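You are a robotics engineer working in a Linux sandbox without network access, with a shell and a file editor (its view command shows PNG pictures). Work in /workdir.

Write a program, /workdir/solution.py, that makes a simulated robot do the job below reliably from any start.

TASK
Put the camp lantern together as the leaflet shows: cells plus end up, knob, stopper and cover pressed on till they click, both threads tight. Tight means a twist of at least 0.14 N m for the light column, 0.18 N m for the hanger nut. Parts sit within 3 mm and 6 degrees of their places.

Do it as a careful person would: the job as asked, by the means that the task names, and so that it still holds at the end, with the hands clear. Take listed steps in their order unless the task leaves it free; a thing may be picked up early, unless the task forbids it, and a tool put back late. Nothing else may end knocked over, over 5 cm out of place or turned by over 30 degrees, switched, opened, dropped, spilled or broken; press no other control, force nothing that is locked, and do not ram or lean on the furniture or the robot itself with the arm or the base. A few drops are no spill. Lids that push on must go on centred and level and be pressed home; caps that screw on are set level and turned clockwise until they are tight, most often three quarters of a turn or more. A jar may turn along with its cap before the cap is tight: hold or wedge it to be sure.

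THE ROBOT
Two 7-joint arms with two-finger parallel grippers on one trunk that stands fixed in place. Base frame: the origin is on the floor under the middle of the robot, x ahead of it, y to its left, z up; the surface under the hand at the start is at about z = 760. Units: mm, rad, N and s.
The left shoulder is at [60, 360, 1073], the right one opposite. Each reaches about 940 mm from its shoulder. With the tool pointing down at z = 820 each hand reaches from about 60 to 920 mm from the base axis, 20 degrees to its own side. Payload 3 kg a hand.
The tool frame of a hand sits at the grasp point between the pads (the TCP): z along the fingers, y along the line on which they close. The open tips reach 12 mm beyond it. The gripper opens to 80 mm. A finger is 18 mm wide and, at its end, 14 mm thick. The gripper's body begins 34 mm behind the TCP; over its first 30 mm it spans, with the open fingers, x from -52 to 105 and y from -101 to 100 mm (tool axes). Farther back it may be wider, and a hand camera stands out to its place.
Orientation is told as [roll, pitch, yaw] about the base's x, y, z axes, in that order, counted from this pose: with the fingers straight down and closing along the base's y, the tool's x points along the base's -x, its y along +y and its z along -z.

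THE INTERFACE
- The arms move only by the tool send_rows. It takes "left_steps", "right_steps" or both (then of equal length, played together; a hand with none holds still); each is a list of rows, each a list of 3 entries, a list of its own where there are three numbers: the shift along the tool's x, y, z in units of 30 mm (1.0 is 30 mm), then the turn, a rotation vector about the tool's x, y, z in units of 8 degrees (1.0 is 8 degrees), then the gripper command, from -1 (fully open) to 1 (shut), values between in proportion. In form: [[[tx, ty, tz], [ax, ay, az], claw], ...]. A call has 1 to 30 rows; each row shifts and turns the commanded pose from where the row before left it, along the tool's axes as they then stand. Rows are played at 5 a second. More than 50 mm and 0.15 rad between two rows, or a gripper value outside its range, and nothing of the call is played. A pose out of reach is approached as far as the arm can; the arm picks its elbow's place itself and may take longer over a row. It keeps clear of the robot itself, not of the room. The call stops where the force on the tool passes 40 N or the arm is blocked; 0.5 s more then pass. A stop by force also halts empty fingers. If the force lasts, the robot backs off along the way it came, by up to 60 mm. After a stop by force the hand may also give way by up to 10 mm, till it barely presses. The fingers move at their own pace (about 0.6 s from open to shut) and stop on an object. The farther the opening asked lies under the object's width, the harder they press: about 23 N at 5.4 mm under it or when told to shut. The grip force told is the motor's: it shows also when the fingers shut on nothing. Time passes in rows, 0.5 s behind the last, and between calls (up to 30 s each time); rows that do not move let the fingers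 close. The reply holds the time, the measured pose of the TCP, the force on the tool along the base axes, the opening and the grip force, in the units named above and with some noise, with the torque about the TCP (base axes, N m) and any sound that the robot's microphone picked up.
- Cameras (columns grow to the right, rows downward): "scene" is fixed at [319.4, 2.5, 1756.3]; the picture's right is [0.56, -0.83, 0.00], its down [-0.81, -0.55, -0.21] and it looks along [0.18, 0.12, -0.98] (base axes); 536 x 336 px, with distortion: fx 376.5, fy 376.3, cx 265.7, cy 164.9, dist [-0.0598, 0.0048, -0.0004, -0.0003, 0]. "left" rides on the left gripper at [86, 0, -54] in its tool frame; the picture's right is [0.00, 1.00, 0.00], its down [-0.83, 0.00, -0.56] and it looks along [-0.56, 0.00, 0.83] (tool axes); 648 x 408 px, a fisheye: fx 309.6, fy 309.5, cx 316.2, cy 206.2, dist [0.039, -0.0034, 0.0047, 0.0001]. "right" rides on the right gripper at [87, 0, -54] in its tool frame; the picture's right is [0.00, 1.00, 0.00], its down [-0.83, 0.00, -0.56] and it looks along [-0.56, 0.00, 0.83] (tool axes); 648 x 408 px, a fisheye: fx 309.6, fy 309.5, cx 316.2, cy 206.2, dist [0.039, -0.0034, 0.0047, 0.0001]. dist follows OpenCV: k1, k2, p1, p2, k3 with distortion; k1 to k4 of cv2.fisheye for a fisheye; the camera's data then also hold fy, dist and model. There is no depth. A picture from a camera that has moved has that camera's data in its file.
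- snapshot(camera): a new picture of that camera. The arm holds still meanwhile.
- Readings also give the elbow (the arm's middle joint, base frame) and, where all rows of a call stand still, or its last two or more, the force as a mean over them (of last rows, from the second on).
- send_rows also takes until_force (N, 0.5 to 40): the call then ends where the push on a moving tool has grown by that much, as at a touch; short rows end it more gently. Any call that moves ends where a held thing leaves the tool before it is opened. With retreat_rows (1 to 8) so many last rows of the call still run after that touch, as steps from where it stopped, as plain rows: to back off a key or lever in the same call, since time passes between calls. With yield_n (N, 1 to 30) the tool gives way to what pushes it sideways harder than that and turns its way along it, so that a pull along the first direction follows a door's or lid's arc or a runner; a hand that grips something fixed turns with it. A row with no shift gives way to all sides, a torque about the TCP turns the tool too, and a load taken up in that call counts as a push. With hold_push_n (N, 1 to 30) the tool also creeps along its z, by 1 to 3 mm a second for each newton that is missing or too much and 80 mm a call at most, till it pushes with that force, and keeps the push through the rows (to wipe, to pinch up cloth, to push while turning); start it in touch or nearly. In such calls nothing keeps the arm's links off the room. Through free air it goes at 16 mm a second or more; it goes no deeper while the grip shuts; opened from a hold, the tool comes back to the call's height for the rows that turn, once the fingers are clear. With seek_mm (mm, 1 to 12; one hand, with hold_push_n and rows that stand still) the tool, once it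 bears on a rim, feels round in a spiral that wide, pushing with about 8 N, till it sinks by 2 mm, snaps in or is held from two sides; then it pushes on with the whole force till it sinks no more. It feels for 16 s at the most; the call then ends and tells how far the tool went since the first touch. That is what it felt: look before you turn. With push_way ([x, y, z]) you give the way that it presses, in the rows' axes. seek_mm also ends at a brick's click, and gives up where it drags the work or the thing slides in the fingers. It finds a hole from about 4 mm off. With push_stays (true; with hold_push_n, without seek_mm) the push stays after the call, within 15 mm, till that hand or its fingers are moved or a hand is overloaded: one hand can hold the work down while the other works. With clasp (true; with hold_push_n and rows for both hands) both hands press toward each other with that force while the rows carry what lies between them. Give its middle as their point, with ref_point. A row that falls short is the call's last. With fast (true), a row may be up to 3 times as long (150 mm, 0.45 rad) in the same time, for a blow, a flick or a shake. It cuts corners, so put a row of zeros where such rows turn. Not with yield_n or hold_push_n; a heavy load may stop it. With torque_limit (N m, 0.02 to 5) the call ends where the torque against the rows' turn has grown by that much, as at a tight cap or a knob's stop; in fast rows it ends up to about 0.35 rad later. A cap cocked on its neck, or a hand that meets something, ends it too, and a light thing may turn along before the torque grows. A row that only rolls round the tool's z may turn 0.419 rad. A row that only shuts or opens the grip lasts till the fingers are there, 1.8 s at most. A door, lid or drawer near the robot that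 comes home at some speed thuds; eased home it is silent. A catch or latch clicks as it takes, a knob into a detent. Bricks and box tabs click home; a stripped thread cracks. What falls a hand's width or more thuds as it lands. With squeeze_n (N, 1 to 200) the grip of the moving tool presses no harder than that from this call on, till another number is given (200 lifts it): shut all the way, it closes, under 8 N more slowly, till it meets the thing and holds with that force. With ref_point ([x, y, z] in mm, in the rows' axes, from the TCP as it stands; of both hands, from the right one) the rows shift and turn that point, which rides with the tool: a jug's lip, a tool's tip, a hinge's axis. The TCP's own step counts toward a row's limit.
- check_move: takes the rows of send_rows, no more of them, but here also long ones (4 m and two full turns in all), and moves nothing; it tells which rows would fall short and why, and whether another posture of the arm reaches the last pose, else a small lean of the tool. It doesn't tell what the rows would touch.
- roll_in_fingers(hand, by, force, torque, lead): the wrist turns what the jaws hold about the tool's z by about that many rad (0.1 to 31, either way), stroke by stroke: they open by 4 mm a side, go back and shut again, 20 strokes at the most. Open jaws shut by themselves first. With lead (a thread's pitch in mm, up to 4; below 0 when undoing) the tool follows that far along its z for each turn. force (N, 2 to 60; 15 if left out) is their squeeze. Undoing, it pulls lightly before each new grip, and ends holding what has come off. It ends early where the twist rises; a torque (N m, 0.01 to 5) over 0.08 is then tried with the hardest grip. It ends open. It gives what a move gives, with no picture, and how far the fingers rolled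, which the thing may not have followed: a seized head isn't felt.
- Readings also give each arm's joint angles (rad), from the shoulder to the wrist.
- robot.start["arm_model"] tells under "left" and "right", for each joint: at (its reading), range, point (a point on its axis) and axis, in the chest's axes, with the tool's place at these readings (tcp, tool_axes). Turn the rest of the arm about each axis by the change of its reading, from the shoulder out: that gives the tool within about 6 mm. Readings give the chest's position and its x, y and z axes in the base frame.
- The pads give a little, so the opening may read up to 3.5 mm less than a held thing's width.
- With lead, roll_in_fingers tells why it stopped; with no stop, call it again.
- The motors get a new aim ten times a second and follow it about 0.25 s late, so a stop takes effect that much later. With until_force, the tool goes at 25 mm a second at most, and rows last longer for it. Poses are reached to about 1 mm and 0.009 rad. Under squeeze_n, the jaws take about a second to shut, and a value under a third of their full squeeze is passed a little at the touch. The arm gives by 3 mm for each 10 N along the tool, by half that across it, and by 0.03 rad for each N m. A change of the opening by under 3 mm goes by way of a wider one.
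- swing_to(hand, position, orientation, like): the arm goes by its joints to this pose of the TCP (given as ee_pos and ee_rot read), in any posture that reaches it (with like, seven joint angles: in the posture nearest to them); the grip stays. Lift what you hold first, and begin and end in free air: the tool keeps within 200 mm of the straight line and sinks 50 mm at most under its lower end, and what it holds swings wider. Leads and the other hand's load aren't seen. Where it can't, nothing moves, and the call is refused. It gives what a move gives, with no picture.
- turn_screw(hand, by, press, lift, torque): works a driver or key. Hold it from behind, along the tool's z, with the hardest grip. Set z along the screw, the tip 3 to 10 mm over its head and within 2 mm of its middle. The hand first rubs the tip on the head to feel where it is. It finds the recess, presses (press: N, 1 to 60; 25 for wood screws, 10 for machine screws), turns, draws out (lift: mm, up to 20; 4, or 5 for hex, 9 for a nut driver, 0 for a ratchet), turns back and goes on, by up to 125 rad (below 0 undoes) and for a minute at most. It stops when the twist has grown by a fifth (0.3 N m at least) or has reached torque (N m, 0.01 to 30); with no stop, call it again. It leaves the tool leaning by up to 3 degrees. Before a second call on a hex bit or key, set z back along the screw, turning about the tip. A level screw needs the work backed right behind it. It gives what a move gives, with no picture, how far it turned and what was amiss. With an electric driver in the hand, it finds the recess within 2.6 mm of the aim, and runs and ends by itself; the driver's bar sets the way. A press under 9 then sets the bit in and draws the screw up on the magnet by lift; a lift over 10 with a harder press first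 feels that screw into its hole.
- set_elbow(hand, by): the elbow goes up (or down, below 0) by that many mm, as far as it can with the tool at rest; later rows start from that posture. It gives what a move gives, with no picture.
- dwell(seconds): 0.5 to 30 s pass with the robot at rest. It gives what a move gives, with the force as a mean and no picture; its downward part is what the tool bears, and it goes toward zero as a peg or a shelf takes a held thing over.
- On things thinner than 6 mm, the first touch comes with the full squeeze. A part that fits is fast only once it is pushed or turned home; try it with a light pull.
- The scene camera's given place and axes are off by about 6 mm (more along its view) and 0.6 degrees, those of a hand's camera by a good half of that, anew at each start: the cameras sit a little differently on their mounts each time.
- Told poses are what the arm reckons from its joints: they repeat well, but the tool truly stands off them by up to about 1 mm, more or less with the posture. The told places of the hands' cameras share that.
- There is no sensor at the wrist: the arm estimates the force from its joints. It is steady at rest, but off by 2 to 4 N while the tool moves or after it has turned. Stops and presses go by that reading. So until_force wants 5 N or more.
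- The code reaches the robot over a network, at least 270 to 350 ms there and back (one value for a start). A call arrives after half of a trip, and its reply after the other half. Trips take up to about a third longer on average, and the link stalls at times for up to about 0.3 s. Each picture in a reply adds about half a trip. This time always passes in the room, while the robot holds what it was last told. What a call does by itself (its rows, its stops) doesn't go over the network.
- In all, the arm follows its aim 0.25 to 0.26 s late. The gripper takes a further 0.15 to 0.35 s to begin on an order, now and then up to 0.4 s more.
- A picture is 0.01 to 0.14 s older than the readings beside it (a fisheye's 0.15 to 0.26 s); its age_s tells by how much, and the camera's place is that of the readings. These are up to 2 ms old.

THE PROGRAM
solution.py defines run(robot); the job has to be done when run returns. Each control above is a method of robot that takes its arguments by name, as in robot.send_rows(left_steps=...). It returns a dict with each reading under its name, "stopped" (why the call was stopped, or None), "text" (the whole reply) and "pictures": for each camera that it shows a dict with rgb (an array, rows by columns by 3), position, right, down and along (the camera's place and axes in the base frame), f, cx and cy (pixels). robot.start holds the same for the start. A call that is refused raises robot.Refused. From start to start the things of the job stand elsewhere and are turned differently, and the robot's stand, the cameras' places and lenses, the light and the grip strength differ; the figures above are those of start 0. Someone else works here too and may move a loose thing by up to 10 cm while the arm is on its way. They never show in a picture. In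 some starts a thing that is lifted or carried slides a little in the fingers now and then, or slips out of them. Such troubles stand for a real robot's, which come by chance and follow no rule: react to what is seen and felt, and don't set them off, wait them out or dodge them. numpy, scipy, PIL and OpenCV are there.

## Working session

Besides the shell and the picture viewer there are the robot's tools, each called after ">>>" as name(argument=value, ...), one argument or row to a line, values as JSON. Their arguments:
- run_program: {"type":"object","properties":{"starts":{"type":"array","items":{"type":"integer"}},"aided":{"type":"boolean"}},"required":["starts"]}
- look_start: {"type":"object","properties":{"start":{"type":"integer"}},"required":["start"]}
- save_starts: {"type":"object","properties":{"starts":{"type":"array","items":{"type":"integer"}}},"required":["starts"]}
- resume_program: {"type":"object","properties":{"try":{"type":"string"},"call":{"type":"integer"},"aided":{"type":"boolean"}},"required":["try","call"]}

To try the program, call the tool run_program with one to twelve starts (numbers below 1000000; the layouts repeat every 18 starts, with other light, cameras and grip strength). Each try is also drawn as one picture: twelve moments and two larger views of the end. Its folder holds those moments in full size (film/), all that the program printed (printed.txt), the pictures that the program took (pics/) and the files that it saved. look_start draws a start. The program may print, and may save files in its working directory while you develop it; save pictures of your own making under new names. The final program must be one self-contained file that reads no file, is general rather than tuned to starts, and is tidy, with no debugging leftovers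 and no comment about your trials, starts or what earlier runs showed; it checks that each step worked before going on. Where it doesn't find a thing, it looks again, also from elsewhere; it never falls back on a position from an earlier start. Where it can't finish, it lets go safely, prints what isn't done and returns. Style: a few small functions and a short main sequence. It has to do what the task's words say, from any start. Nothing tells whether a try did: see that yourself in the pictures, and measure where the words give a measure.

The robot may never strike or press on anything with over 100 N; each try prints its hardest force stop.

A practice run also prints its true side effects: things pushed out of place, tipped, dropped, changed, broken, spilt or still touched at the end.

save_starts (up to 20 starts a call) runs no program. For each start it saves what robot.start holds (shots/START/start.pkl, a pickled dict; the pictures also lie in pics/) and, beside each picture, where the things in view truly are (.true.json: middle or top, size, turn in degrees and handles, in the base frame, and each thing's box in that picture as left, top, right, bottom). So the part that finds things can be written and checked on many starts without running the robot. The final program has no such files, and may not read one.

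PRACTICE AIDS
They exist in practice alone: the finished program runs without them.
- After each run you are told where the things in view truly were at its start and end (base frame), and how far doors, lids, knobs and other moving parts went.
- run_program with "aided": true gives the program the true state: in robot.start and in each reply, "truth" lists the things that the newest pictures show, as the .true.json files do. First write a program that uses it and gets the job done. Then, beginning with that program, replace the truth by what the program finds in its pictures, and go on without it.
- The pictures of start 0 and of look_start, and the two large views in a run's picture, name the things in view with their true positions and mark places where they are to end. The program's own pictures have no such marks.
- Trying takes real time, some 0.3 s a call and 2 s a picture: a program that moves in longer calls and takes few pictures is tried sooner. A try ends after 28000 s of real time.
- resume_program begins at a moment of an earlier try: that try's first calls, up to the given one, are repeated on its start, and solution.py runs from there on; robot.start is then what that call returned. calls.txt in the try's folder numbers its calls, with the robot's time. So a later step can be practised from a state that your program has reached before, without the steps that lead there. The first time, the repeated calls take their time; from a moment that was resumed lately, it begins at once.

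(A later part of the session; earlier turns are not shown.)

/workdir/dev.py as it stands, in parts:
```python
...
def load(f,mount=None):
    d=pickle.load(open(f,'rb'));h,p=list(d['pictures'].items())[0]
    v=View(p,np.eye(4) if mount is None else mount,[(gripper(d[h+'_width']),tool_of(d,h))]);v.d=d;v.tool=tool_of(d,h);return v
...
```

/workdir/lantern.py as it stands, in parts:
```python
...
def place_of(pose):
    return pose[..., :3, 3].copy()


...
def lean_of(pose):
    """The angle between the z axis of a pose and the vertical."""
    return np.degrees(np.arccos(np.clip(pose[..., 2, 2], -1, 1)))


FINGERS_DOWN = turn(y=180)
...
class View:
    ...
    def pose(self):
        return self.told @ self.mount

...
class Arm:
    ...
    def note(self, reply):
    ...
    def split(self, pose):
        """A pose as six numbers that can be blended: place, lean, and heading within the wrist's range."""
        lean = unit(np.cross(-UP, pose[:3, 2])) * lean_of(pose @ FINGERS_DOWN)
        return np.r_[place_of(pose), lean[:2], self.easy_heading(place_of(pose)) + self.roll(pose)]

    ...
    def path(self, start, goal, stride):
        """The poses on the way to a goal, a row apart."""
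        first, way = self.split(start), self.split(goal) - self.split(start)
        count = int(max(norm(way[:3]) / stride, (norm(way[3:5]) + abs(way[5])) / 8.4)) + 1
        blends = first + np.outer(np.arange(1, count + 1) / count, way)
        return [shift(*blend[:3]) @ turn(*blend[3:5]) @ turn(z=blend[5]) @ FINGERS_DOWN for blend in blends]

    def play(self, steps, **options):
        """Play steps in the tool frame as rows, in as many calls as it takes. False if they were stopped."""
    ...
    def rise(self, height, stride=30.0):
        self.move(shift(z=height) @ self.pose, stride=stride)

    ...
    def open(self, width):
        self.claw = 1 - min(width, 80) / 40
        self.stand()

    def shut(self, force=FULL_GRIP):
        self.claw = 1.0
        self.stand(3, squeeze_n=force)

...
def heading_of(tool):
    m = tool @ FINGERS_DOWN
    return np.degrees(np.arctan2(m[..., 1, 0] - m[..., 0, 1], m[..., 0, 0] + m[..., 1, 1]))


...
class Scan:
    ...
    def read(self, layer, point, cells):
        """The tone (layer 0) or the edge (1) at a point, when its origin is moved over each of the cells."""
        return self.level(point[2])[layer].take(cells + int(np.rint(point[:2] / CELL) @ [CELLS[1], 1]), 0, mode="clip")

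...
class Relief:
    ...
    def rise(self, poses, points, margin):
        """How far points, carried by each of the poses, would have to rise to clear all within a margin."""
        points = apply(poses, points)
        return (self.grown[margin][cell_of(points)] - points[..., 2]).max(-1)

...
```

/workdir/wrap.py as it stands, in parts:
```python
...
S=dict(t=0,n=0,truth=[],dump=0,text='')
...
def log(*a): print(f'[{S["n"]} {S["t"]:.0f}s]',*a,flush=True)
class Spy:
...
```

```bash
cd /workdir && for r in 015 016 017 018 025; do echo "#### $r"; cut -c1-330 runs/${r}_*/printed.txt | tail -42; done
```

```text
#### 015
['time: 323.8', 'fingers rolled: 2.409', 'strokes: 3', 'stopped: the twist at the wrist rose to the torque asked for'] ['stopped', 'text', 'time', 'chest position', 'chest axes', 'fingers rolled', 'strokes', 'truth', 'pictures']
   rolled time: 323.8 [676.6  50.5 925. ] yaw -109.1 lean 0.5 F [ 0.9 -1.4  0.6] w 31.1 ['fingers rolled: 2.409', 'strokes: 3', 'stopped: the twist at the wrist rose to the torque asked for']
       [('lantern base', [691.0, 58.0, 785.0], 118.0, 0, [766.0, 804.0]), ('battery cover', [677.0, 50.0, 832.0], 28.0, 0, [796.0, 868.0]), ('light column', [677.0, 50.0, 907.0], 160.0, 0, [860.0, 954.0])]
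['time: 352.3', 'fingers rolled: 2.356', 'strokes: 4', 'stopped: the twist at the wrist rose to the torque asked for'] ['stopped', 'text', 'time', 'chest position', 'chest axes', 'fingers rolled', 'strokes', 'truth', 'pictures']
   rolled time: 352.3 [677.1  50.8 925.4] yaw -66.1 lean 0.1 F [ 0.7 -1.4  0.3] w 31.1 ['fingers rolled: 2.356', 'strokes: 4', 'stopped: the twist at the wrist rose to the torque asked for']
       [('lantern base', [691.0, 58.0, 785.0], 117.0, 0, [766.0, 804.0]), ('battery cover', [677.0, 50.0, 832.0], 28.0, 0, [796.0, 868.0]), ('light column', [677.0, 50.0, 907.0], 153.0, 0, [860.0, 954.0]), ('pry bar cover plate', [791.0, 112.0, 768.0], -92.0, 0, [767.0, 770.0])]
done
#### 016
shut -19.1 [0.16, -0.11, -0.15] [-0.6, -1.7, -0.8] 45.0 18.9 None        [('lantern base', [691.0, 58.0, 785.0], 118.0, 0, [766.0, 804.0]), ('light column', [677.0, 50.0, 907.0], 160.0, 0, [860.0, 954.0])]
0 -19.1 [0.17, -0.09, -0.14] [-0.5, -1.7, -0.7] 44.8 18.9 None        [('lantern base', [691.0, 58.0, 785.0], 118.0, 0, [766.0, 804.0]), ('light column', [677.0, 50.0, 907.0], 160.0, 0, [860.0, 954.0])]
0 -19.1 [0.2, -0.05, -0.13] [-0.4, -1.6, -0.6] 44.8 18.9 None        [('lantern base', [691.0, 58.0, 785.0], 118.0, 0, [766.0, 804.0]), ('light column', [677.0, 50.0, 907.0], 160.0, 0, [860.0, 954.0])]
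-3 -16.5 [0.13, 0.04, -0.2] [0.5, -1.3, -0.8] 45.1 18.9 None        [('lantern base', [691.0, 58.0, 785.0], 118.0, 0, [766.0, 804.0]), ('light column', [677.0, 50.0, 907.0], 163.0, 0, [860.0, 954.0])]
-3 -13.5 [0.05, -0.1, -0.05] [0.4, -1.0, -0.4] 45.1 18.9 None        [('lantern base', [691.0, 58.0, 785.0], 118.0, 0, [766.0, 804.0]), ('light column', [677.0, 50.0, 907.0], 166.0, 0, [860.0, 954.0])]
-3 -10.4 [0.02, 0.0, -0.18] [0.6, -1.4, -0.7] 45.2 18.9 None        [('lantern base', [691.0, 58.0, 785.0], 118.0, 0, [766.0, 804.0]), ('light column', [677.0, 50.0, 907.0], 169.0, 0, [860.0, 954.0])]
-3 -7.4 [0.16, 0.3, -0.11] [0.9, -1.6, -0.8] 45.6 18.9 None        [('lantern base', [691.0, 58.0, 785.0], 118.0, 0, [766.0, 804.0]), ('light column', [677.0, 50.0, 907.0], 172.0, 0, [860.0, 954.0])]
-3 -4.5 [0.19, 0.03, -0.16] [-0.5, -1.6, -0.1] 45.2 18.9 None        [('lantern base', [691.0, 58.0, 785.0], 118.0, 0, [766.0, 804.0]), ('light column', [677.0, 50.0, 907.0], 175.0, 0, [860.0, 954.0])]
-3 -1.2 [-0.01, 0.05, 0.03] [-0.2, -0.9, 0.0] 45.1 18.9 None        [('lantern base', [691.0, 58.0, 785.0], 118.0, 0, [766.0, 804.0]), ('light column', [677.0, 50.0, 907.0], 178.0, 0, [860.0, 954.0])]
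-3 1.9 [-0.07, 0.17, 0.09] [0.2, -0.1, -0.5] 44.7 18.9 None        [('lantern base', [691.0, 58.0, 785.0], 118.0, 0, [766.0, 804.0]), ('light column', [677.0, 50.0, 907.0], -179.0, 0, [860.0, 954.0])]
3 -1.1 [0.22, -0.1, -0.1] [0.5, -1.5, -0.4] 45.0 18.9 None        [('lantern base', [691.0, 58.0, 785.0], 118.0, 0, [766.0, 804.0]), ('light column', [677.0, 50.0, 907.0], 178.0, 0, [860.0, 954.0])]
3 -4.0 [0.03, 0.09, 0.09] [-0.1, -0.9, -0.9] 44.6 18.9 None        [('lantern base', [691.0, 58.0, 785.0], 118.0, 0, [766.0, 804.0]), ('light column', [677.0, 50.0, 907.0], 175.0, 0, [860.0, 954.0])]
3 -7.1 [0.22, -0.13, 0.03] [-0.2, -1.0, 0.1] 44.6 18.9 None        [('lantern base', [691.0, 58.0, 785.0], 118.0, 0, [766.0, 804.0]), ('light column', [677.0, 50.0, 907.0], 172.0, 0, [860.0, 954.0])]
3 -10.0 [-0.08, -0.1, 0.03] [0.6, -1.4, -0.3] 45.3 18.9 None        [('lantern base', [691.0, 58.0, 785.0], 118.0, 0, [766.0, 804.0]), ('light column', [677.0, 50.0, 907.0], 169.0, 0, [860.0, 954.0])]
3 -12.8 [0.07, -0.06, 0.16] [0.1, -1.3, -0.4] 45.1 18.9 None        [('lantern base', [691.0, 58.0, 785.0], 118.0, 0, [766.0, 804.0]), ('light column', [677.0, 50.0, 907.0], 166.0, 0, [860.0, 954.0])]
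3 -15.9 [0.26, 0.2, 0.18] [0.3, -1.7, 0.2] 45.1 18.9 None        [('lantern base', [691.0, 58.0, 785.0], 118.0, 0, [766.0, 804.0]), ('light column', [677.0, 50.0, 907.0], 163.0, 0, [860.0, 954.0])]
3 -18.7 [0.07, -0.01, 0.15] [0.5, -1.8, 0.2] 45.0 18.9 None        [('lantern base', [691.0, 58.0, 785.0], 118.0, 0, [766.0, 804.0]), ('light column', [677.0, 50.0, 907.0], 161.0, 0, [860.0, 954.0])]
3 -21.8 [0.14, 0.09, 0.15] [0.6, -0.9, 0.4] 44.9 18.9 None        [('lantern base', [691.0, 58.0, 785.0], 118.0, 0, [766.0, 804.0]), ('light column', [677.0, 50.0, 907.0], 157.0, 0, [860.0, 954.0])]
3 -24.9 [0.12, 0.05, 0.01] [0.7, -0.8, 0.1] 45.4 18.9 None        [('lantern base', [691.0, 58.0, 785.0], 118.0, 0, [766.0, 804.0]), ('light column', [677.0, 50.0, 907.0], 154.0, 0, [860.0, 954.0])]
3 -27.6 [0.16, 0.18, 0.23] [0.5, -1.3, -0.3] 44.6 18.9 None        [('lantern base', [691.0, 58.0, 785.0], 118.0, 0, [766.0, 804.0]), ('light column', [677.0, 50.0, 907.0], 152.0, 0, [860.0, 954.0])]
3 -30.9 [0.16, -0.08, 0.21] [-0.1, 0.0, -0.4] 44.9 18.9 None        [('lantern base', [691.0, 58.0, 785.0], 117.0, 0, [766.0, 804.0]), ('light column', [677.0, 50.0, 907.0], 152.0, 0, [860.0, 954.0])]
3 -33.8 [0.3, -0.08, -0.03] [0.5, -1.3, -0.7] 45.0 18.9 None        [('lantern base', [691.0, 58.0, 785.0], 117.0, 0, [766.0, 804.0]), ('light column', [677.0, 50.0, 907.0], 152.0, 0, [860.0, 954.0])]
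3 -36.6 [0.23, -0.12, 0.23] [0.1, -0.9, -0.6] 45.4 18.9 None        [('lantern base', [691.0, 58.0, 785.0], 117.0, 0, [766.0, 804.0]), ('light column', [677.0, 50.0, 907.0], 152.0, 0, [860.0, 954.0])]
3 -39.6 [-0.01, -0.08, 0.18] [-0.2, -1.0, -0.8] 45.2 18.9 None        [('lantern base', [691.0, 58.0, 785.0], 117.0, 0, [766.0, 804.0]), ('light column', [677.0, 50.0, 907.0], 152.0, 0, [860.0, 954.0])]
3 -42.3 [0.0, -0.04, 0.32] [-0.2, -1.6, -1.1] 45.3 18.9 None        [('lantern base', [691.0, 58.0, 785.0], 117.0, 0, [766.0, 804.0]), ('light column', [677.0, 50.0, 907.0], 151.0, 0, [860.0, 954.0])]
3 -45.6 [0.13, -0.12, 0.05] [0.1, -1.4, -0.5] 45.0 18.9 None        [('lantern base', [691.0, 57.0, 785.0], 115.0, 0, [766.0, 804.0]), ('light column', [677.0, 50.0, 907.0], 150.0, 0, [860.0, 954.0])]
5 -50.7 [0.12, 0.01, 0.32] [1.0, -0.7, 1.3] 45.4 18.9 None        [('lantern base', [692.0, 56.0, 785.0], 112.0, 0, [766.0, 804.0]), ('light column', [677.0, 50.0, 907.0], 146.0, 0, [860.0, 954.0])]
5 -55.5 [0.2, -0.05, 0.22] [0.4, 0.0, 1.0] 45.0 18.9 None        [('lantern base', [692.0, 56.0, 785.0], 109.0, 0, [766.0, 804.0]), ('light column', [677.0, 50.0, 907.0], 144.0, 0, [860.0, 954.0])]
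5 -60.7 [0.24, -0.11, 0.08] [0.6, -0.9, 3.5] 45.1 18.9 None        [('lantern base', [693.0, 55.0, 785.0], 107.0, 0, [766.0, 804.0]), ('light column', [677.0, 50.0, 907.0], 142.0, 0, [860.0, 954.0])]
5 -65.7 [0.12, 0.16, 0.19] [2.3, 0.0, 0.1] 45.5 18.9 None        [('lantern base', [693.0, 55.0, 785.0], 107.0, 0, [766.0, 804.0]), ('light column', [677.0, 50.0, 907.0], 142.0, 0, [860.0, 954.0])]
-2 -64.3 [0.21, 0.13, -0.24] [0.1, -1.0, 1.7] 45.0 18.9 None        [('lantern base', [693.0, 55.0, 785.0], 107.0, 0, [766.0, 804.0]), ('light column', [677.0, 50.0, 907.0], 143.0, 0, [860.0, 954.0])]
-2 -62.5 [0.2, 0.3, -0.17] [-0.2, -1.5, 1.1] 45.3 18.9 None        [('lantern base', [693.0, 55.0, 785.0], 107.0, 0, [766.0, 804.0]), ('light column', [677.0, 50.0, 907.0], 145.0, 0, [860.0, 955.0])]
#### 017
shut 40.9 [-0.02, 0.14, -0.04] [-0.1, -1.2, -1.2] 44.8 18.9         [('lantern base', [691.0, 58.0, 785.0], 118.0, 0, [766.0, 804.0]), ('light column', [676.0, 51.0, 907.0], 160.0, 0, [860.0, 954.0])]
back 71.0 [-0.2, 0.09, 0.09] [-0.8, -0.4, -0.8] 44.7 18.9         [('lantern base', [691.0, 58.0, 785.0], 118.0, 0, [766.0, 804.0]), ('light column', [677.0, 51.0, 907.0], -170.0, 0, [860.0, 955.0])]
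0.15 51.2 [-0.06, 0.03, -0.09] [0.0, -0.3, -0.6] 45.1 18.9 stopped in row 8 (left hand): the torque grew by the amount asked; the        [('lantern base', [691.0, 58.0, 785.0], 118.0, 0, [766.0, 804.0]), ('light column', [677.0, 50.0, 907.0], 170.0, 0, [860.0, 954.0])]
back 81.4 [-0.03, 0.1, -0.03] [-0.5, -0.2, -1.9] 45.2 18.9         [('lantern base', [691.0, 58.0, 785.0], 118.0, 0, [766.0, 804.0]), ('light column', [677.0, 50.0, 907.0], -160.0, 0, [860.0, 954.0])]
0.2 35.0 [0.25, -0.18, -0.18] [-0.6, -0.5, 2.4] 45.1 18.9 stopped in row 17 (left hand): the torque grew by the amount asked; th        [('lantern base', [691.0, 58.0, 785.0], 118.0, 0, [766.0, 804.0]), ('light column', [677.0, 50.0, 907.0], 155.0, 0, [860.0, 954.0])]
back 65.3 [-0.07, -0.01, 0.06] [0.1, 0.1, 2.1] 44.7 18.9         [('lantern base', [691.0, 58.0, 785.0], 118.0, 0, [766.0, 804.0]), ('light column', [677.0, 50.0, 907.0], -174.0, 0, [860.0, 954.0])]
0.25 25.9 [0.3, -0.29, -0.14] [0.2, -1.3, 0.5] 45.6 18.9 stopped in row 14 (left hand): the torque grew by the amount asked; th        [('lantern base', [691.0, 58.0, 785.0], 117.0, 0, [766.0, 804.0]), ('light column', [677.0, 50.0, 907.0], 152.0, 0, [860.0, 954.0])]
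back 55.9 [0.22, -0.32, -0.25] [-1.4, 0.3, -0.4] 44.7 18.9         [('lantern base', [691.0, 58.0, 785.0], 117.0, 0, [766.0, 804.0]), ('light column', [677.0, 50.0, 907.0], -178.0, 0, [860.0, 954.0])]
0.3 41.5 [0.0, 0.31, 0.11] [1.5, -1.1, 0.6] 45.5 18.9 stopped in row 6 (left hand): the torque grew by the amount asked; the        [('lantern base', [691.0, 58.0, 785.0], 117.0, 0, [766.0, 804.0]), ('light column', [677.0, 50.0, 907.0], 168.0, 0, [860.0, 954.0])]
back 71.4 [-0.11, 0.41, 0.05] [1.1, -0.5, 0.1] 45.0 18.9         [('lantern base', [691.0, 58.0, 785.0], 117.0, 0, [766.0, 804.0]), ('light column', [677.0, 50.0, 907.0], -162.0, 0, [860.0, 954.0])]
0.4 31.3 [0.06, -0.46, 0.01] [-0.6, 0.8, 0.8] 45.3 18.9 stopped in row 14 (left hand): the torque grew by the amount asked; th        [('lantern base', [691.0, 58.0, 785.0], 117.0, 0, [766.0, 804.0]), ('light column', [677.0, 50.0, 907.0], 158.0, 0, [860.0, 954.0])]
back 61.3 [0.03, -0.17, 0.24] [0.8, 1.0, 0.7] 45.0 18.9         [('lantern base', [691.0, 58.0, 785.0], 117.0, 0, [766.0, 804.0]), ('light column', [677.0, 50.0, 907.0], -172.0, 0, [860.0, 954.0])]
0.5 7.7 [0.04, -0.18, 0.12] [0.7, 0.6, 1.2] 45.1 18.9         [('lantern base', [692.0, 56.0, 785.0], 111.0, 0, [766.0, 804.0]), ('light column', [677.0, 50.0, 907.0], 146.0, 0, [860.0, 954.0])]
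shut 7.6 [0.1, -0.23, 0.07] [-1.0, 0.1, 0.9] 45.3 18.9         [('lantern base', [692.0, 56.0, 785.0], 111.0, 0, [766.0, 804.0]), ('light column', [677.0, 50.0, 907.0], 146.0, 0, [860.0, 954.0])]
back 37.2 [-0.24, -0.07, -0.11] [-0.8, 0.8, 0.1] 45.0 18.9         [('lantern base', [692.0, 56.0, 785.0], 111.0, 0, [766.0, 804.0]), ('light column', [677.0, 50.0, 907.0], 175.0, 0, [860.0, 954.0])]
0.3 17.3 [0.4, -0.16, 0.04] [0.0, -1.1, 0.0] 45.7 18.9 stopped in row 8 (left hand): the torque grew by the amount asked; the        [('lantern base', [692.0, 56.0, 785.0], 111.0, 0, [766.0, 804.0]), ('light column', [677.0, 51.0, 907.0], 155.0, 0, [860.0, 954.0])]
back 47.4 [0.21, -0.11, -0.02] [-0.8, -0.3, -0.7] 45.3 18.9         [('lantern base', [692.0, 56.0, 785.0], 111.0, 0, [766.0, 804.0]), ('light column', [677.0, 50.0, 907.0], -174.0, 0, [860.0, 954.0])]
0.4 2.8 [0.0, 0.23, 0.29] [2.0, 0.1, 0.7] 45.3 18.9         [('lantern base', [692.0, 56.0, 785.0], 111.0, 0, [766.0, 804.0]), ('light column', [677.0, 50.0, 907.0], 146.0, 0, [860.0, 954.0])]
back 32.5 [0.23, -0.04, -0.1] [-0.5, -0.7, 0.6] 44.8 18.9         [('lantern base', [692.0, 56.0, 785.0], 111.0, 0, [766.0, 804.0]), ('light column', [677.0, 50.0, 907.0], 175.0, 0, [860.0, 954.0])]
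0.5 -12.4 [0.15, 0.05, 0.46] [1.3, -0.1, 0.7] 45.3 18.9         [('lantern base', [693.0, 56.0, 785.0], 107.0, 0, [766.0, 804.0]), ('light column', [677.0, 51.0, 907.0], 141.0, 0, [860.0, 954.0])]
back 17.6 [-0.29, 0.19, 0.02] [1.2, 0.6, 0.2] 44.9 18.9         [('lantern base', [693.0, 56.0, 785.0], 107.0, 0, [766.0, 804.0]), ('light column', [677.0, 51.0, 907.0], 171.0, 0, [860.0, 954.0])]
0.7 -27.3 [0.26, -0.16, 0.18] [-0.4, -0.4, 1.0] 45.2 18.9         [('lantern base', [693.0, 55.0, 785.0], 106.0, 0, [766.0, 804.0]), ('light column', [677.0, 51.0, 907.0], 140.0, 0, [860.0, 954.0])]
0.9562947459463415
[677.8  49.6 766.7] yaw 105.5 lean 0.0
   at stopper time: 407.3 [734.   88.6 803.8] yaw 15.5 lean 21.9 F [2.3 2.4 3. ] w 31.8 []
      *** 409.1 heard: pop ['stopped', 'text', 'time', 'heard', 'truth', 'pictures']
   pull time: 410.1 [733.5  88.3 803.9] yaw 15.3 lean 21.8 F [3.4 2.2 0.7] w 19.6 []
   pull time: 411.1 [733.4  88.1 805.9] yaw 15.3 lean 21.8 F [1.9 1.4 0. ] w 19.6 []
   pull time: 412.1 [733.8  88.4 807.3] yaw 15.3 lean 21.8 F [ 1.2  2.  -0.1] w 19.6 []
   pull time: 413.1 [733.9  88.2 810. ] yaw 15.3 lean 21.8 F [ 1.3  1.2 -0.3] w 19.6 []
   pull time: 414.1 [733.9  88.3 811.9] yaw 15.3 lean 21.8 F [0.3 0.6 0. ] w 19.6 []
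       [('lantern base', [693.0, 55.0, 785.0], 105.0, 0, [766.0, 804.0])]
#### 018
back 60.9 926.6 [-0.23, 0.22, -0.07] [-0.1, 0.4, -1.2] 44.8 18.9         [('lantern base', [691.0, 58.0, 785.0], 118.0, 0, [766.0, 804.0]), ('light column', [677.0, 51.0, 908.0], -140.0, 0, [861.0, 955.0])]
N=2 -99.1 927.1 [0.29, -0.18, -0.07] [0.2, -0.7, 0.8] 3.5 19.9         [('lantern base', [691.0, 58.0, 785.0], 118.0, 0, [766.0, 804.0]), ('light column', [676.0, 50.0, 907.0], 170.0, 0, [860.0, 954.0])]
N=4 -99.2 927.5 [0.34, -0.03, 0.02] [2.3, -2.2, 1.1] 4.8 19.9         [('lantern base', [691.0, 58.0, 785.0], 118.0, 0, [766.0, 804.0]), ('light column', [677.0, 50.0, 907.0], 169.0, 0, [860.0, 954.0])]
N=7 -49.1 926.0 [0.32, -0.05, -0.15] [0.7, -1.1, 0.1] 8.0 19.6         [('lantern base', [691.0, 58.0, 785.0], 118.0, 0, [766.0, 804.0]), ('light column', [677.0, 50.0, 907.0], 163.0, 0, [860.0, 954.0])]
N=11 -49.4 927.6 [0.16, -0.1, -0.13] [0.8, -0.2, 0.8] 12.2 19.2         [('lantern base', [691.0, 58.0, 785.0], 118.0, 0, [766.0, 804.0]), ('light column', [677.0, 49.0, 908.0], 162.0, 1, [860.0, 955.0])]
N=16 -48.8 927.0 [0.1, -0.14, 0.09] [0.2, 0.3, 1.6] 13.0 19.2         [('lantern base', [691.0, 58.0, 785.0], 117.0, 0, [766.0, 804.0]), ('light column', [677.0, 50.0, 907.0], 160.0, 0, [860.0, 954.0])]
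N=23 -48.7 927.2 [0.1, -0.08, -0.02] [-0.7, -0.9, 0.9] 21.7 19.2         [('lantern base', [691.0, 57.0, 785.0], 117.0, 0, [766.0, 804.0]), ('light column', [677.0, 50.0, 907.0], 151.0, 0, [860.0, 954.0])]
axial 7 0.8 930.0 [-0.24, 0.04, -0.04] [0.1, 0.1, -0.4] 9.7 19.2         [('lantern base', [691.0, 57.0, 785.0], 117.0, 0, [766.0, 804.0]), ('light column', [677.0, 50.0, 907.0], 152.0, 0, [860.0, 954.0])]
    930.0 [-1.1  0.7  3.2]
    929.9 [-2.7  1.5  6.6]
    929.9 [-4.   2.4  9.7]
    928.3 [-2.6  2.2  8.5]
    927.2 [-0.8  2.5  9.6]
    926.8 [ 0.1  1.1 11.5]
    923.2 [ 0.9 -0.2  9.2]
axial 16 0.8 924.1 [-0.04, 0.02, -0.05] [0.4, -0.3, -1.7] 12.8 19.2         [('lantern base', [692.0, 57.0, 785.0], 117.0, 0, [766.0, 804.0]), ('light column', [677.0, 50.0, 907.0], 152.0, 0, [860.0, 954.0])]
    924.1 [-1.1  0.8  3.5]
    924.1 [-3.4  1.9  9.3]
    923.7 [-5.3  2.6 13.5]
    922.0 [-2.6 -0.2 14.6]
    920.9 [-5.5  0.9 18.9]
    920.9 [-5.2  2.  23.4]
    920.9 [-7.   3.1 28.8]
full 0.7 920.9 [0.16, -0.11, 0.02] [-1.2, -0.1, 17.0] 44.7 18.9         [('lantern base', [692.0, 57.0, 785.0], 117.0, 0, [766.0, 804.0]), ('light column', [678.0, 50.0, 907.0], 152.0, 0, [860.0, 954.0])]
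pressed turn -48.2 920.9 [0.33, -0.23, 0.3] [0.6, 0.8, 14.9] 45.1 19.2         [('lantern base', [692.0, 57.0, 785.0], 117.0, 0, [766.0, 804.0]), ('light column', [678.0, 50.0, 907.0], 151.0, 0, [860.0, 954.0])]
full -0.1 921.1 [-0.09, 0.12, -0.05] [0.1, 0.4, 4.2] 45.4 18.9         [('lantern base', [692.0, 57.0, 785.0], 117.0, 0, [766.0, 804.0]), ('light column', [678.0, 50.0, 907.0], 152.0, 0, [860.0, 954.0])]
    921.1 [ 1.9 -2.9  1. ]
    921.1 [ 2.1 -2.9 -2. ]
    924.5 [ 1.5 -1.8 -3.2]
    927.0 [ 2.1 -2.3 -3. ]
    929.3 [-0.6 -1.1 -3. ]
    931.7 [ 0.3 -0.8 -2.7]
    934.2 [ 0.5 -0.3 -3.2]
    937.2 [ 1.  -0.9 -2.9]
lifted -0.2 937.6 [-0.05, 0.17, -0.16] [0.4, -0.4, -2.4] 45.1 18.9         [('lantern base', [692.0, 57.0, 785.0], 117.0, 0, [766.0, 804.0]), ('light column', [677.0, 50.0, 924.0], 152.0, 0, [876.0, 971.0])]
#### 025
start [677.6  50.3 928.2] yaw 51.0 lean 0.3 [ 0.   1.1 -2. ] ['left_ft_torque: [-0.23, 0.0, 0.05]', 'left_finger_force: 0.0']       [('lantern base', [691.0, 55.0, 785.0], 114.0, 0, [766.0, 804.0]), ('battery cover', [676.0, 49.0, 832.0], 24.0, 0, [796.0, 868.0]), ('light column', [676.0, 49.0, 908.0], -126.0, 0, [861.0, 955.0])
shut [677.5  49.9 927.8] yaw 50.4 lean 0.4 [-0.5  1.  -2.1] ['left_ft_torque: [-0.31, -0.09, 0.17]', 'left_finger_force: 6.4']       [('lantern base', [691.0, 55.0, 785.0], 114.0, 0, [766.0, 804.0]), ('battery cover', [676.0, 49.0, 832.0], 24.0, 0, [796.0, 868.0]), ('light column', [676.0, 49.0, 908.0], -126.0, 0, [861.0, 955.0]
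free [677.7  49.5 927.8] yaw -4.8 lean 0.5 [ 2.2 -1.2 -1.4] ['left_ft_torque: [-0.11, 0.03, 0.06]', 'left_finger_force: 5.7']       [('lantern base', [691.0, 56.0, 785.0], 114.0, 0, [766.0, 804.0]), ('battery cover', [676.0, 49.0, 832.0], 24.0, 0, [796.0, 868.0]), ('light column', [676.0, 49.0, 908.0], 179.0, 0, [861.0, 955.0])]
shut 6 [677.6  49.5 928. ] yaw -4.8 lean 0.5 [ 2.  -1.  -0.5] ['left_ft_torque: [-0.19, -0.06, -0.04]', 'left_finger_force: 5.3']       [('lantern base', [691.0, 56.0, 785.0], 114.0, 0, [766.0, 804.0]), ('battery cover', [676.0, 49.0, 832.0], 24.0, 0, [796.0, 868.0]), ('light column', [676.0, 49.0, 908.0], 179.0, 0, [861.0, 955.
   [676.7  49.8 928.2] yaw -14.5 lean 0.5 [ 1.2 -1.4 -1.9] ['left_ft_torque: [-0.13, -0.1, 0.12]', 'left_finger_force: 5.1']       [('lantern base', [691.0, 56.0, 785.0], 114.0, 0, [766.0, 804.0]), ('battery cover', [676.0, 49.0, 832.0], 24.0, 0, [796.0, 868.0]), ('light column', [676.0, 49.0, 908.0], 175.0, 0, [861.0, 955.0])]
   [676.9  49.4 928.1] yaw -24.7 lean 0.6 [-1.3  0.  -1. ] ['left_ft_torque: [-0.02, -0.24, 0.13]', 'left_finger_force: 5.2']       [('lantern base', [691.0, 56.0, 785.0], 114.0, 0, [766.0, 804.0]), ('battery cover', [676.0, 49.0, 832.0], 24.0, 0, [796.0, 868.0]), ('light column', [676.0, 49.0, 907.0], 170.0, 0, [860.0, 954.0])]
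   [677.3  49.2 927.8] yaw -34.8 lean 0.5 [ 0.2 -0.4 -0.9] ['left_ft_torque: [0.14, -0.05, 0.12]', 'left_finger_force: 5.7']       [('lantern base', [691.0, 56.0, 785.0], 114.0, 0, [766.0, 804.0]), ('battery cover', [676.0, 49.0, 832.0], 24.0, 0, [796.0, 868.0]), ('light column', [676.0, 49.0, 907.0], 170.0, 0, [860.0, 954.0])]
shut 10 [676.5  49.9 928. ] yaw -34.8 lean 0.5 [-1.7 -1.3 -0.5] ['left_ft_torque: [0.08, -0.34, 0.12]', 'left_finger_force: 8.1']       [('lantern base', [691.0, 56.0, 785.0], 114.0, 0, [766.0, 804.0]), ('battery cover', [676.0, 49.0, 832.0], 24.0, 0, [796.0, 868.0]), ('light column', [676.0, 49.0, 907.0], 170.0, 0, [860.0, 954.
   [677.3  49.2 928.2] yaw -44.6 lean 0.4 [-1.5 -1.1 -0.5] ['left_ft_torque: [0.16, -0.06, 0.03]', 'left_finger_force: 8.5']       [('lantern base', [691.0, 56.0, 785.0], 114.0, 0, [766.0, 804.0]), ('battery cover', [676.0, 49.0, 832.0], 24.0, 0, [796.0, 868.0]), ('light column', [676.0, 49.0, 907.0], 170.0, 0, [860.0, 954.0])]
   [677.   49.4 928.2] yaw -54.6 lean 0.5 [ 0.7 -1.6 -2. ] ['left_ft_torque: [0.12, -0.14, 0.04]', 'left_finger_force: 8.0']       [('lantern base', [691.0, 56.0, 785.0], 114.0, 0, [766.0, 804.0]), ('battery cover', [676.0, 49.0, 832.0], 24.0, 0, [796.0, 868.0]), ('light column', [676.0, 49.0, 907.0], 166.0, 0, [860.0, 954.0])]
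   [677.2  49.  928.2] yaw -64.4 lean 0.4 [-0.6 -1.8  0.5] ['left_ft_torque: [0.14, -0.04, 0.06]', 'left_finger_force: 8.4']       [('lantern base', [691.0, 56.0, 785.0], 114.0, 0, [766.0, 804.0]), ('battery cover', [676.0, 49.0, 832.0], 24.0, 0, [796.0, 868.0]), ('light column', [676.0, 49.0, 907.0], 166.0, 0, [860.0, 954.0])]
shut 14 [676.7  50.  927.9] yaw -64.4 lean 0.4 [ 0.7  0.7 -0.3] ['left_ft_torque: [0.06, -0.03, 0.14]', 'left_finger_force: 12.4']       [('lantern base', [691.0, 56.0, 785.0], 114.0, 0, [766.0, 804.0]), ('battery cover', [676.0, 49.0, 832.0], 24.0, 0, [796.0, 868.0]), ('light column', [676.0, 49.0, 907.0], 166.0, 0, [860.0, 954
   [676.8  49.8 927.9] yaw -74.4 lean 0.5 [ 0.5  0.1 -1.2] ['left_ft_torque: [0.21, -0.1, 0.12]', 'left_finger_force: 12.6']       [('lantern base', [691.0, 56.0, 785.0], 114.0, 0, [766.0, 804.0]), ('battery cover', [676.0, 49.0, 832.0], 24.0, 0, [796.0, 868.0]), ('light column', [676.0, 49.0, 907.0], 163.0, 0, [860.0, 954.0])]
   [676.8  49.9 927.9] yaw -84.4 lean 0.5 [-0.1 -0.5 -0.9] ['left_ft_torque: [0.1, -0.34, 0.25]', 'left_finger_force: 12.7']       [('lantern base', [691.0, 56.0, 785.0], 114.0, 0, [766.0, 804.0]), ('battery cover', [676.0, 49.0, 832.0], 24.0, 0, [796.0, 868.0]), ('light column', [676.0, 49.0, 907.0], 160.0, 0, [860.0, 954.0])]
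   [676.8  49.9 927.9] yaw -94.4 lean 0.4 [ 0.4 -1.1  0.4] ['left_ft_torque: [0.48, -0.08, 0.25]', 'left_finger_force: 12.8']       [('lantern base', [691.0, 56.0, 785.0], 114.0, 0, [766.0, 804.0]), ('battery cover', [676.0, 49.0, 832.0], 24.0, 0, [796.0, 868.0]), ('light column', [676.0, 49.0, 907.0], 160.0, 0, [860.0, 954.0])]
shut 18 [676.8  50.  927.9] yaw -94.3 lean 0.8 [ 0.3 -0.4 -0.4] ['left_ft_torque: [0.45, 0.06, 0.22]', 'left_finger_force: 15.4']       [('lantern base', [691.0, 56.0, 785.0], 114.0, 0, [766.0, 804.0]), ('battery cover', [676.0, 49.0, 832.0], 24.0, 0, [796.0, 868.0]), ('light column', [676.0, 49.0, 907.0], 160.0, 0, [860.0, 954.
   [676.9  50.1 927.8] yaw -104.1 lean 0.6 [-1.1  0.2  0.2] ['left_ft_torque: [0.3, -0.14, 0.13]', 'left_finger_force: 16.2']       [('lantern base', [691.0, 56.0, 785.0], 114.0, 0, [766.0, 804.0]), ('battery cover', [676.0, 49.0, 832.0], 24.0, 0, [796.0, 868.0]), ('light column', [676.0, 49.0, 907.0], 158.0, 0, [860.0, 954.0])]
   [676.9  49.6 927.9] yaw -114.4 lean 0.6 [-1.  -1.4  0.2] ['left_ft_torque: [0.31, -0.27, 0.19]', 'left_finger_force: 16.6']       [('lantern base', [691.0, 56.0, 785.0], 114.0, 0, [766.0, 804.0]), ('battery cover', [676.0, 49.0, 832.0], 24.0, 0, [796.0, 868.0]), ('light column', [676.0, 49.0, 907.0], 157.0, 0, [860.0, 954.0])
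   [677.2  50.1 927.9] yaw -124.4 lean 0.4 [-1.7 -0.9 -0.8] ['left_ft_torque: [0.53, -0.25, 0.16]', 'left_finger_force: 16.2']       [('lantern base', [691.0, 56.0, 785.0], 113.0, 0, [766.0, 804.0]), ('battery cover', [677.0, 50.0, 832.0], 23.0, 0, [796.0, 868.0]), ('light column', [677.0, 50.0, 907.0], 157.0, 0, [860.0, 954.0])
shut 22 [677.1  50.1 927.9] yaw -124.4 lean 0.6 [ 0.8 -1.2 -0.4] ['left_ft_torque: [0.56, -0.13, 0.08]', 'left_finger_force: 22.3']       [('lantern base', [691.0, 56.0, 785.0], 113.0, 0, [766.0, 804.0]), ('battery cover', [677.0, 50.0, 832.0], 23.0, 0, [796.0, 868.0]), ('light column', [677.0, 50.0, 907.0], 157.0, 0, [860.0, 95
   [677.1  50.2 927.8] yaw -134.4 lean 0.5 [ 0.6 -0.6 -0.8] ['left_ft_torque: [0.28, -0.14, 0.32]', 'left_finger_force: 22.0']       [('lantern base', [691.0, 56.0, 785.0], 113.0, 0, [766.0, 804.0]), ('battery cover', [677.0, 50.0, 832.0], 23.0, 0, [796.0, 868.0]), ('light column', [677.0, 50.0, 907.0], 151.0, 0, [860.0, 954.0])
   [677.4  50.1 927.8] yaw -144.1 lean 0.5 [ 0.6 -1.4 -1. ] ['left_ft_torque: [0.48, -0.14, 0.19]', 'left_finger_force: 21.9']       [('lantern base', [691.0, 56.0, 785.0], 113.0, 0, [766.0, 804.0]), ('battery cover', [677.0, 50.0, 832.0], 23.0, 0, [796.0, 868.0]), ('light column', [677.0, 50.0, 907.0], 148.0, 0, [860.0, 954.0])
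   [676.8  50.5 927.8] yaw -154.1 lean 0.6 [-0.8  0.5  1.1] ['left_ft_torque: [0.47, -0.17, 0.28]', 'left_finger_force: 22.6']       [('lantern base', [692.0, 56.0, 785.0], 113.0, 0, [766.0, 804.0]), ('battery cover', [677.0, 50.0, 832.0], 22.0, 0, [796.0, 868.0]), ('light column', [677.0, 50.0, 907.0], 147.0, 0, [860.0, 954.0])
shut 30 [676.9  50.2 927.5] yaw -154.4 lean 0.6 [-0.3  0.3  0. ] ['left_ft_torque: [0.38, -0.22, -0.07]', 'left_finger_force: 26.0']       [('lantern base', [692.0, 56.0, 785.0], 113.0, 0, [766.0, 804.0]), ('battery cover', [677.0, 50.0, 832.0], 22.0, 0, [796.0, 868.0]), ('light column', [677.0, 50.0, 907.0], 148.0, 0, [860.0, 9
   [677.3  49.8 927.5] yaw -164.0 lean 0.7 [ 0.2 -0.6  0.1] ['left_ft_torque: [0.43, -0.19, 0.36]', 'left_finger_force: 26.8']       [('lantern base', [693.0, 55.0, 785.0], 110.0, 0, [766.0, 804.0]), ('battery cover', [678.0, 50.0, 832.0], 20.0, 0, [796.0, 868.0]), ('light column', [678.0, 50.0, 907.0], 145.0, 0, [860.0, 954.0])
   [676.9  50.  927.5] yaw -174.4 lean 0.6 [-0.3 -0.5  0.3] ['left_ft_torque: [0.46, -0.16, 0.19]', 'left_finger_force: 25.9']       [('lantern base', [693.0, 55.0, 785.0], 110.0, 0, [766.0, 804.0]), ('battery cover', [678.0, 50.0, 832.0], 20.0, 0, [796.0, 868.0]), ('light column', [678.0, 50.0, 907.0], 145.0, 0, [860.0, 954.0])
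   [677.   50.2 927.5] yaw 175.9 lean 0.7 [ 0.7 -0.3 -0.7] ['left_ft_torque: [0.44, -0.32, 0.48]', 'left_finger_force: 26.2']       [('lantern base', [693.0, 55.0, 785.0], 110.0, 0, [766.0, 804.0]), ('battery cover', [678.0, 50.0, 832.0], 20.0, 0, [796.0, 868.0]), ('light column', [678.0, 50.0, 907.0], 145.0, 0, [860.0, 954.0])]
shut 45 [677.6  50.  928. ] yaw 175.4 lean 0.8 [0.2 1.4 0.3] ['left_ft_torque: [0.3, -0.48, 0.11]', 'left_finger_force: 44.7']       [('lantern base', [693.0, 55.0, 785.0], 110.0, 0, [766.0, 804.0]), ('battery cover', [678.0, 50.0, 832.0], 20.0, 0, [796.0, 868.0]), ('light column', [678.0, 50.0, 907.0], 145.0, 0, [860.0, 954.0])
   [677.2  49.  928.1] yaw 165.7 lean 0.5 [ 1.5 -2.2 -0.3] ['left_ft_torque: [0.18, -0.11, 0.28]', 'left_finger_force: 45.3']       [('lantern base', [694.0, 51.0, 785.0], 101.0, 0, [766.0, 804.0]), ('battery cover', [678.0, 48.0, 832.0], 11.0, 0, [796.0, 868.0]), ('light column', [678.0, 48.0, 907.0], 136.0, 0, [860.0, 954.0])]
   [677.8  50.2 928.1] yaw 156.0 lean 0.4 [0.5 0.1 0.8] ['left_ft_torque: [0.39, -0.12, 0.1]', 'left_finger_force: 45.0']       [('lantern base', [694.0, 50.0, 785.0], 93.0, 0, [766.0, 804.0]), ('battery cover', [678.0, 49.0, 832.0], 2.0, 0, [796.0, 868.0]), ('light column', [678.0, 49.0, 907.0], 127.0, 0, [860.0, 954.0])]
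   [677.3  50.7 928.1] yaw 145.8 lean 0.5 [ 0.1 -0.5  0.2] ['left_ft_torque: [0.33, -0.3, 0.23]', 'left_finger_force: 45.5']       [('lantern base', [694.0, 48.0, 785.0], 83.0, 0, [766.0, 804.0]), ('battery cover', [678.0, 49.0, 832.0], -7.0, 0, [796.0, 868.0]), ('light column', [678.0, 49.0, 907.0], 118.0, 0, [860.0, 954.0])]
     dz -2.5 [677.4  50.5 928.1] [ 1.2 -1.7 -4.8] 
     dz -2.5 [677.3  49.8 930.5] [ 1.1 -0.9 -6.5] 
     dz -2.5 [677.7  49.8 935.5] [ 0.3  0.  -6.5] 
     dz -2.5 [677.1  49.9 937.8] [ 0.3 -0.2 -6.7] 
lifted [677.1  49.9 937.8] yaw 145.5 lean 0.3 [ 0.3 -0.2 -6.7] ['left_ft_torque: [0.44, -0.43, -0.02]', 'left_finger_force: 44.9']       [('lantern base', [693.0, 47.0, 795.0], 83.0, 0, [775.0, 814.0]), ('battery cover', [677.0, 49.0, 842.0], -7.0, 0, [806.0, 878.0]), ('light column', [677.0, 49.0, 917.0], 118.0, 0, [870.0, 964.
```

```bash
cd /workdir && cat > ex.py <<'EOF'
"""experiment helpers for resumed runs"""
import sys,pickle,os,fcntl; sys.path.insert(0,'/workdir')
import wrap
from wrap import *
import lantern as L
def seed(path,robot):
    b=pickle.load(open('/workdir/'+path,'rb'))[0];spy=Spy(robot)
    for a in b.arms: a.robot=spy;a.note(robot.start)
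    S['last']=robot.start;S['t']=robot.start['time']
    return b,spy
def job():
    with open('/workdir/queue.txt','r+') as f:
        fcntl.flock(f,fcntl.LOCK_EX);l=f.read().split('\n');f.seek(0);f.truncate();f.write('\n'.join(l[1:]))
    print('JOB',l[0]);return l[0].split()
def st(a,tag,ref=None):
    x=S['last'];p=place_of(a.pose) if ref is None else place_of(a.pose)-ref
    log(tag,p,'h%.0f'%heading_of(a.pose),'l%.1f'%lean_of(a.pose@FINGERS_DOWN),'F',np.array(x[a.side+'_ft_force']),'T',x[a.side+'_ft_torque'],'w',a.width,'N',x[a.side+'_finger_force'],(x['stopped'] or '')[:70])
def tr(spy,cam,*names):
    log('     ',[(t['name'][-6:],t['centre'],t['yaw'],t['tilt']) for t in spy.snapshot(camera=cam)['truth'] if any(n in t['name'] for n in names)])
EOF
cat > solution.py <<'EOF'
import sys; sys.path.insert(0,'/workdir')
from ex import *
def run(robot):
    j=job()
    b,r=seed('runs/030_start13/d0221_track.pkl',robot);a=b.working;a.claw=1.0
    a.part=None
    ref=place_of(a.pose);st(a,'start',ref);tr(r,'scene','column','battery','base')
    a.open(28);st(a,'open',ref);tr(r,'scene','column','battery','base')
    def popped(): return b.sounds[-1]=='pop'
    a.rise(-1)
    a.shut();st(a,'shut',ref)
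    if j[0]=='side':
        for way in ((0,1),(1,0),(0,-1),(-1,0)):
            for k in range(4):
                a.play([np.array([way[0]*.8,way[1]*.8,0,0,0,0])]);st(a,f'side{way}',ref)
                if popped(): return
            tr(r,'scene','column','battery','base')
            a.play([np.array([-way[0]*3.2,-way[1]*3.2,0,0,0,0])]);st(a,'back',ref)
            a.open(28);a.shut()
    if j[0]=='tilt':
        for way in ((0,1),(1,0),(0,-1),(-1,0)):
            for k in range(4):
                a.play([np.array([0,0,0,way[0]*.5,way[1]*.5,0])]);st(a,f'tilt{way}',ref)
                if popped(): return
            tr(r,'scene','column','battery','base')
            a.play([np.array([0,0,0,-way[0]*2,-way[1]*2,0])]);st(a,'back',ref)
            a.open(28);a.shut()
    if j[0]=='press':
        for k in range(14):
            a.play([np.array([0,0,.4,0,0,0])]);st(a,'press',ref)
            if popped(): return
EOF
printf 'side\ntilt\npress\n' > queue.txt
```

```text
(no output)
```

>>> resume_program(
  try="030_start13",
  call=225,
  aided=true,
)

```text
start 13: the program ran to its end; ended at 437 s after 22 calls; force stops 0; side effects: lantern column is still touched; picture: runs/031_start13/film.png
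truly, at the start (base frame, mm): lantern base middle [641.0, 32.0, 785.0], turned -99.0 degrees; purple cell middle [625.0, 337.0, 799.0], turned -137.0 degrees; purple cell middle [642.0, 259.0, 799.0], turned -90.0 degrees; purple cell middle [642.0, 221.0, 799.0], turned -90.0 degrees; purple cell middle [641.0, 130.0, 799.0], turned -123.0 degrees; frosted globe middle [463.0, -24.0, 803.0], turned -135.0 degrees; guard rod middle [642.0, -83.0, 808.0], turned -90.0 degrees; guard rod middle [642.0, -121.0, 808.0], turned -90.0 degrees; guard rod middle [642.0, -159.0, 808.0], turned -90.0 degrees; guard rod middle [642.0, -197.0, 808.0], turned -90.0 degrees; lantern roof middle [502.0, -163.0, 778.0], turned 100.0 degrees; dimmer knob middle [400.0, 104.0, 774.0], turned 2.0 degrees; port stopper middle [392.0, 51.0, 776.0], turned 180.0 degrees; battery cover middle [419.0, 306.0, 802.0], turned 37.0 degrees; light column middle [487.0, 208.0, 813.0], turned 18.0 degrees; hanger nut middle [391.0, -216.0, 783.0], turned -137.0 degrees
truly, at the end (base frame, mm): lantern base middle [641.0, 33.0, 785.0], turned -99.0 degrees; purple cell middle [681.0, 48.0, 805.0], turned 125.0 degrees; purple cell middle [633.0, 13.0, 805.0], turned 100.0 degrees; purple cell middle [639.0, 54.0, 805.0], turned -11.0 degrees; purple cell middle [674.0, 7.0, 805.0], turned 153.0 degrees; frosted globe middle [463.0, -24.0, 803.0], turned -135.0 degrees; guard rod middle [642.0, -83.0, 808.0], turned -90.0 degrees; guard rod middle [642.0, -121.0, 808.0], turned -90.0 degrees; guard rod middle [642.0, -159.0, 808.0], turned -90.0 degrees; guard rod middle [642.0, -197.0, 808.0], turned -90.0 degrees; lantern roof middle [502.0, -163.0, 778.0], turned 100.0 degrees; dimmer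 knob middle [598.0, 62.0, 796.0], turned -8.0 degrees; port stopper middle [591.0, 19.0, 792.0], turned -99.0 degrees; battery cover middle [656.0, 31.0, 832.0], turned -9.0 degrees; light column middle [656.0, 31.0, 912.0], turned -84.0 degrees; hanger nut middle [391.0, -216.0, 783.0], turned -137.0 degrees
JOB side
[0 414s] start [0. 0. 0.] h-100 l1.0 F [ 0.1 -0.2 -0.5] T [-0.08, 0.21, 0.07] w 19.0 N 36.0 
[1 414s]       [('n base', [641.0, 33.0, 785.0], -99.0, 0), (' cover', [656.0, 30.0, 832.0], -9.0, 0), ('column', [656.0, 30.0, 912.0], -84.0, 0)]
[2 415s] open [ 0.  -0.1  0. ] h-100 l1.0 F [-0.5 -0.2  1. ] T [-0.07, 0.03, -0.01] w 27.9 N 0.0 
[3 415s]       [('n base', [641.0, 33.0, 785.0], -99.0, 0), (' cover', [656.0, 30.0, 832.0], -9.0, 0), ('column', [656.0, 30.0, 912.0], -84.0, 0)]
[5 419s] shut [ 0.   0.  -0.8] h-100 l1.0 F [ 0.2 -0.1  1. ] T [-0.05, 0.11, -0.01] w 19.0 N 35.9 
[6 420s] side(0, 1) [ 0.1 -0.1 -0.8] h-100 l1.1 F [-2.7  2.   1.2] T [-0.03, 0.1, 0.05] w 19.0 N 35.6 
[7 421s] side(0, 1) [ 0.7 -0.3 -0.7] h-100 l0.9 F [-2.8  1.5  1.5] T [-0.15, 0.2, 0.03] w 19.0 N 36.5 
[8 422s] side(0, 1) [ 1.2 -0.3 -0.6] h-100 l0.9 F [-3.5  1.5  1.5] T [-0.19, 0.22, 0.04] w 19.0 N 35.9 
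[9 423s] side(0, 1) [ 1.6 -0.2 -0.7] h-100 l0.8 F [-3.8  2.6  1.2] T [-0.31, 0.27, 0.08] w 19.0 N 35.6 
[10 423s]       [('n base', [641.0, 33.0, 785.0], -99.0, 1), (' cover', [657.0, 30.0, 832.0], -9.0, 1), ('column', [658.0, 30.0, 912.0], -84.0, 1)]
[11 424s] back [ 0.  -0.1 -1. ] h-100 l1.1 F [ 2.1 -0.2  0.6] T [-0.17, -0.04, 0.09] w 19.0 N 36.1 
[14 428s] side(1, 0) [ 0.   0.1 -0.9] h-100 l1.1 F [ 1.4 -1.7 -0.5] T [-0.19, 0.08, 0.01] w 19.0 N 35.6 
[15 429s] side(1, 0) [ 0.   0.1 -0.9] h-100 l1.1 F [ 2.1 -1.4 -0.8] T [-0.19, 0.1, 0.0] w 19.0 N 36.1 
[16 430s] side(1, 0) [ 0.5  0.5 -0.6] h-100 l0.9 F [ 0.3 -3.6 -0.3] T [-0.14, 0.14, -0.01] w 19.0 N 35.6 
[17 431s] side(1, 0) [ 0.5  2.  -0.6] h-100 l0.9 F [ 1.4 -4.1  0.3] T [-0.15, 0.02, 0.02] w 19.0 N 35.8 
[18 431s]       [('n base', [641.0, 33.0, 785.0], -99.0, 1), (' cover', [657.0, 31.0, 833.0], -9.0, 1), ('column', [657.0, 32.0, 912.0], -84.0, 1)]
[19 433s] back [ 0.4  0.6 -1.1] h-100 l1.2 F [ 2.7 -0.3  1. ] T [0.11, 0.18, -0.02] w 19.0 N 35.9 
[21 436s]    HEARD pop
[22 437s] side(0, -1) [-0.4 -0.4 -1. ] h-100 l1.2 F [ 0.5  0.3 -0.4] T [-0.06, 0.12, 0.02] w 19.0 N 35.6
```

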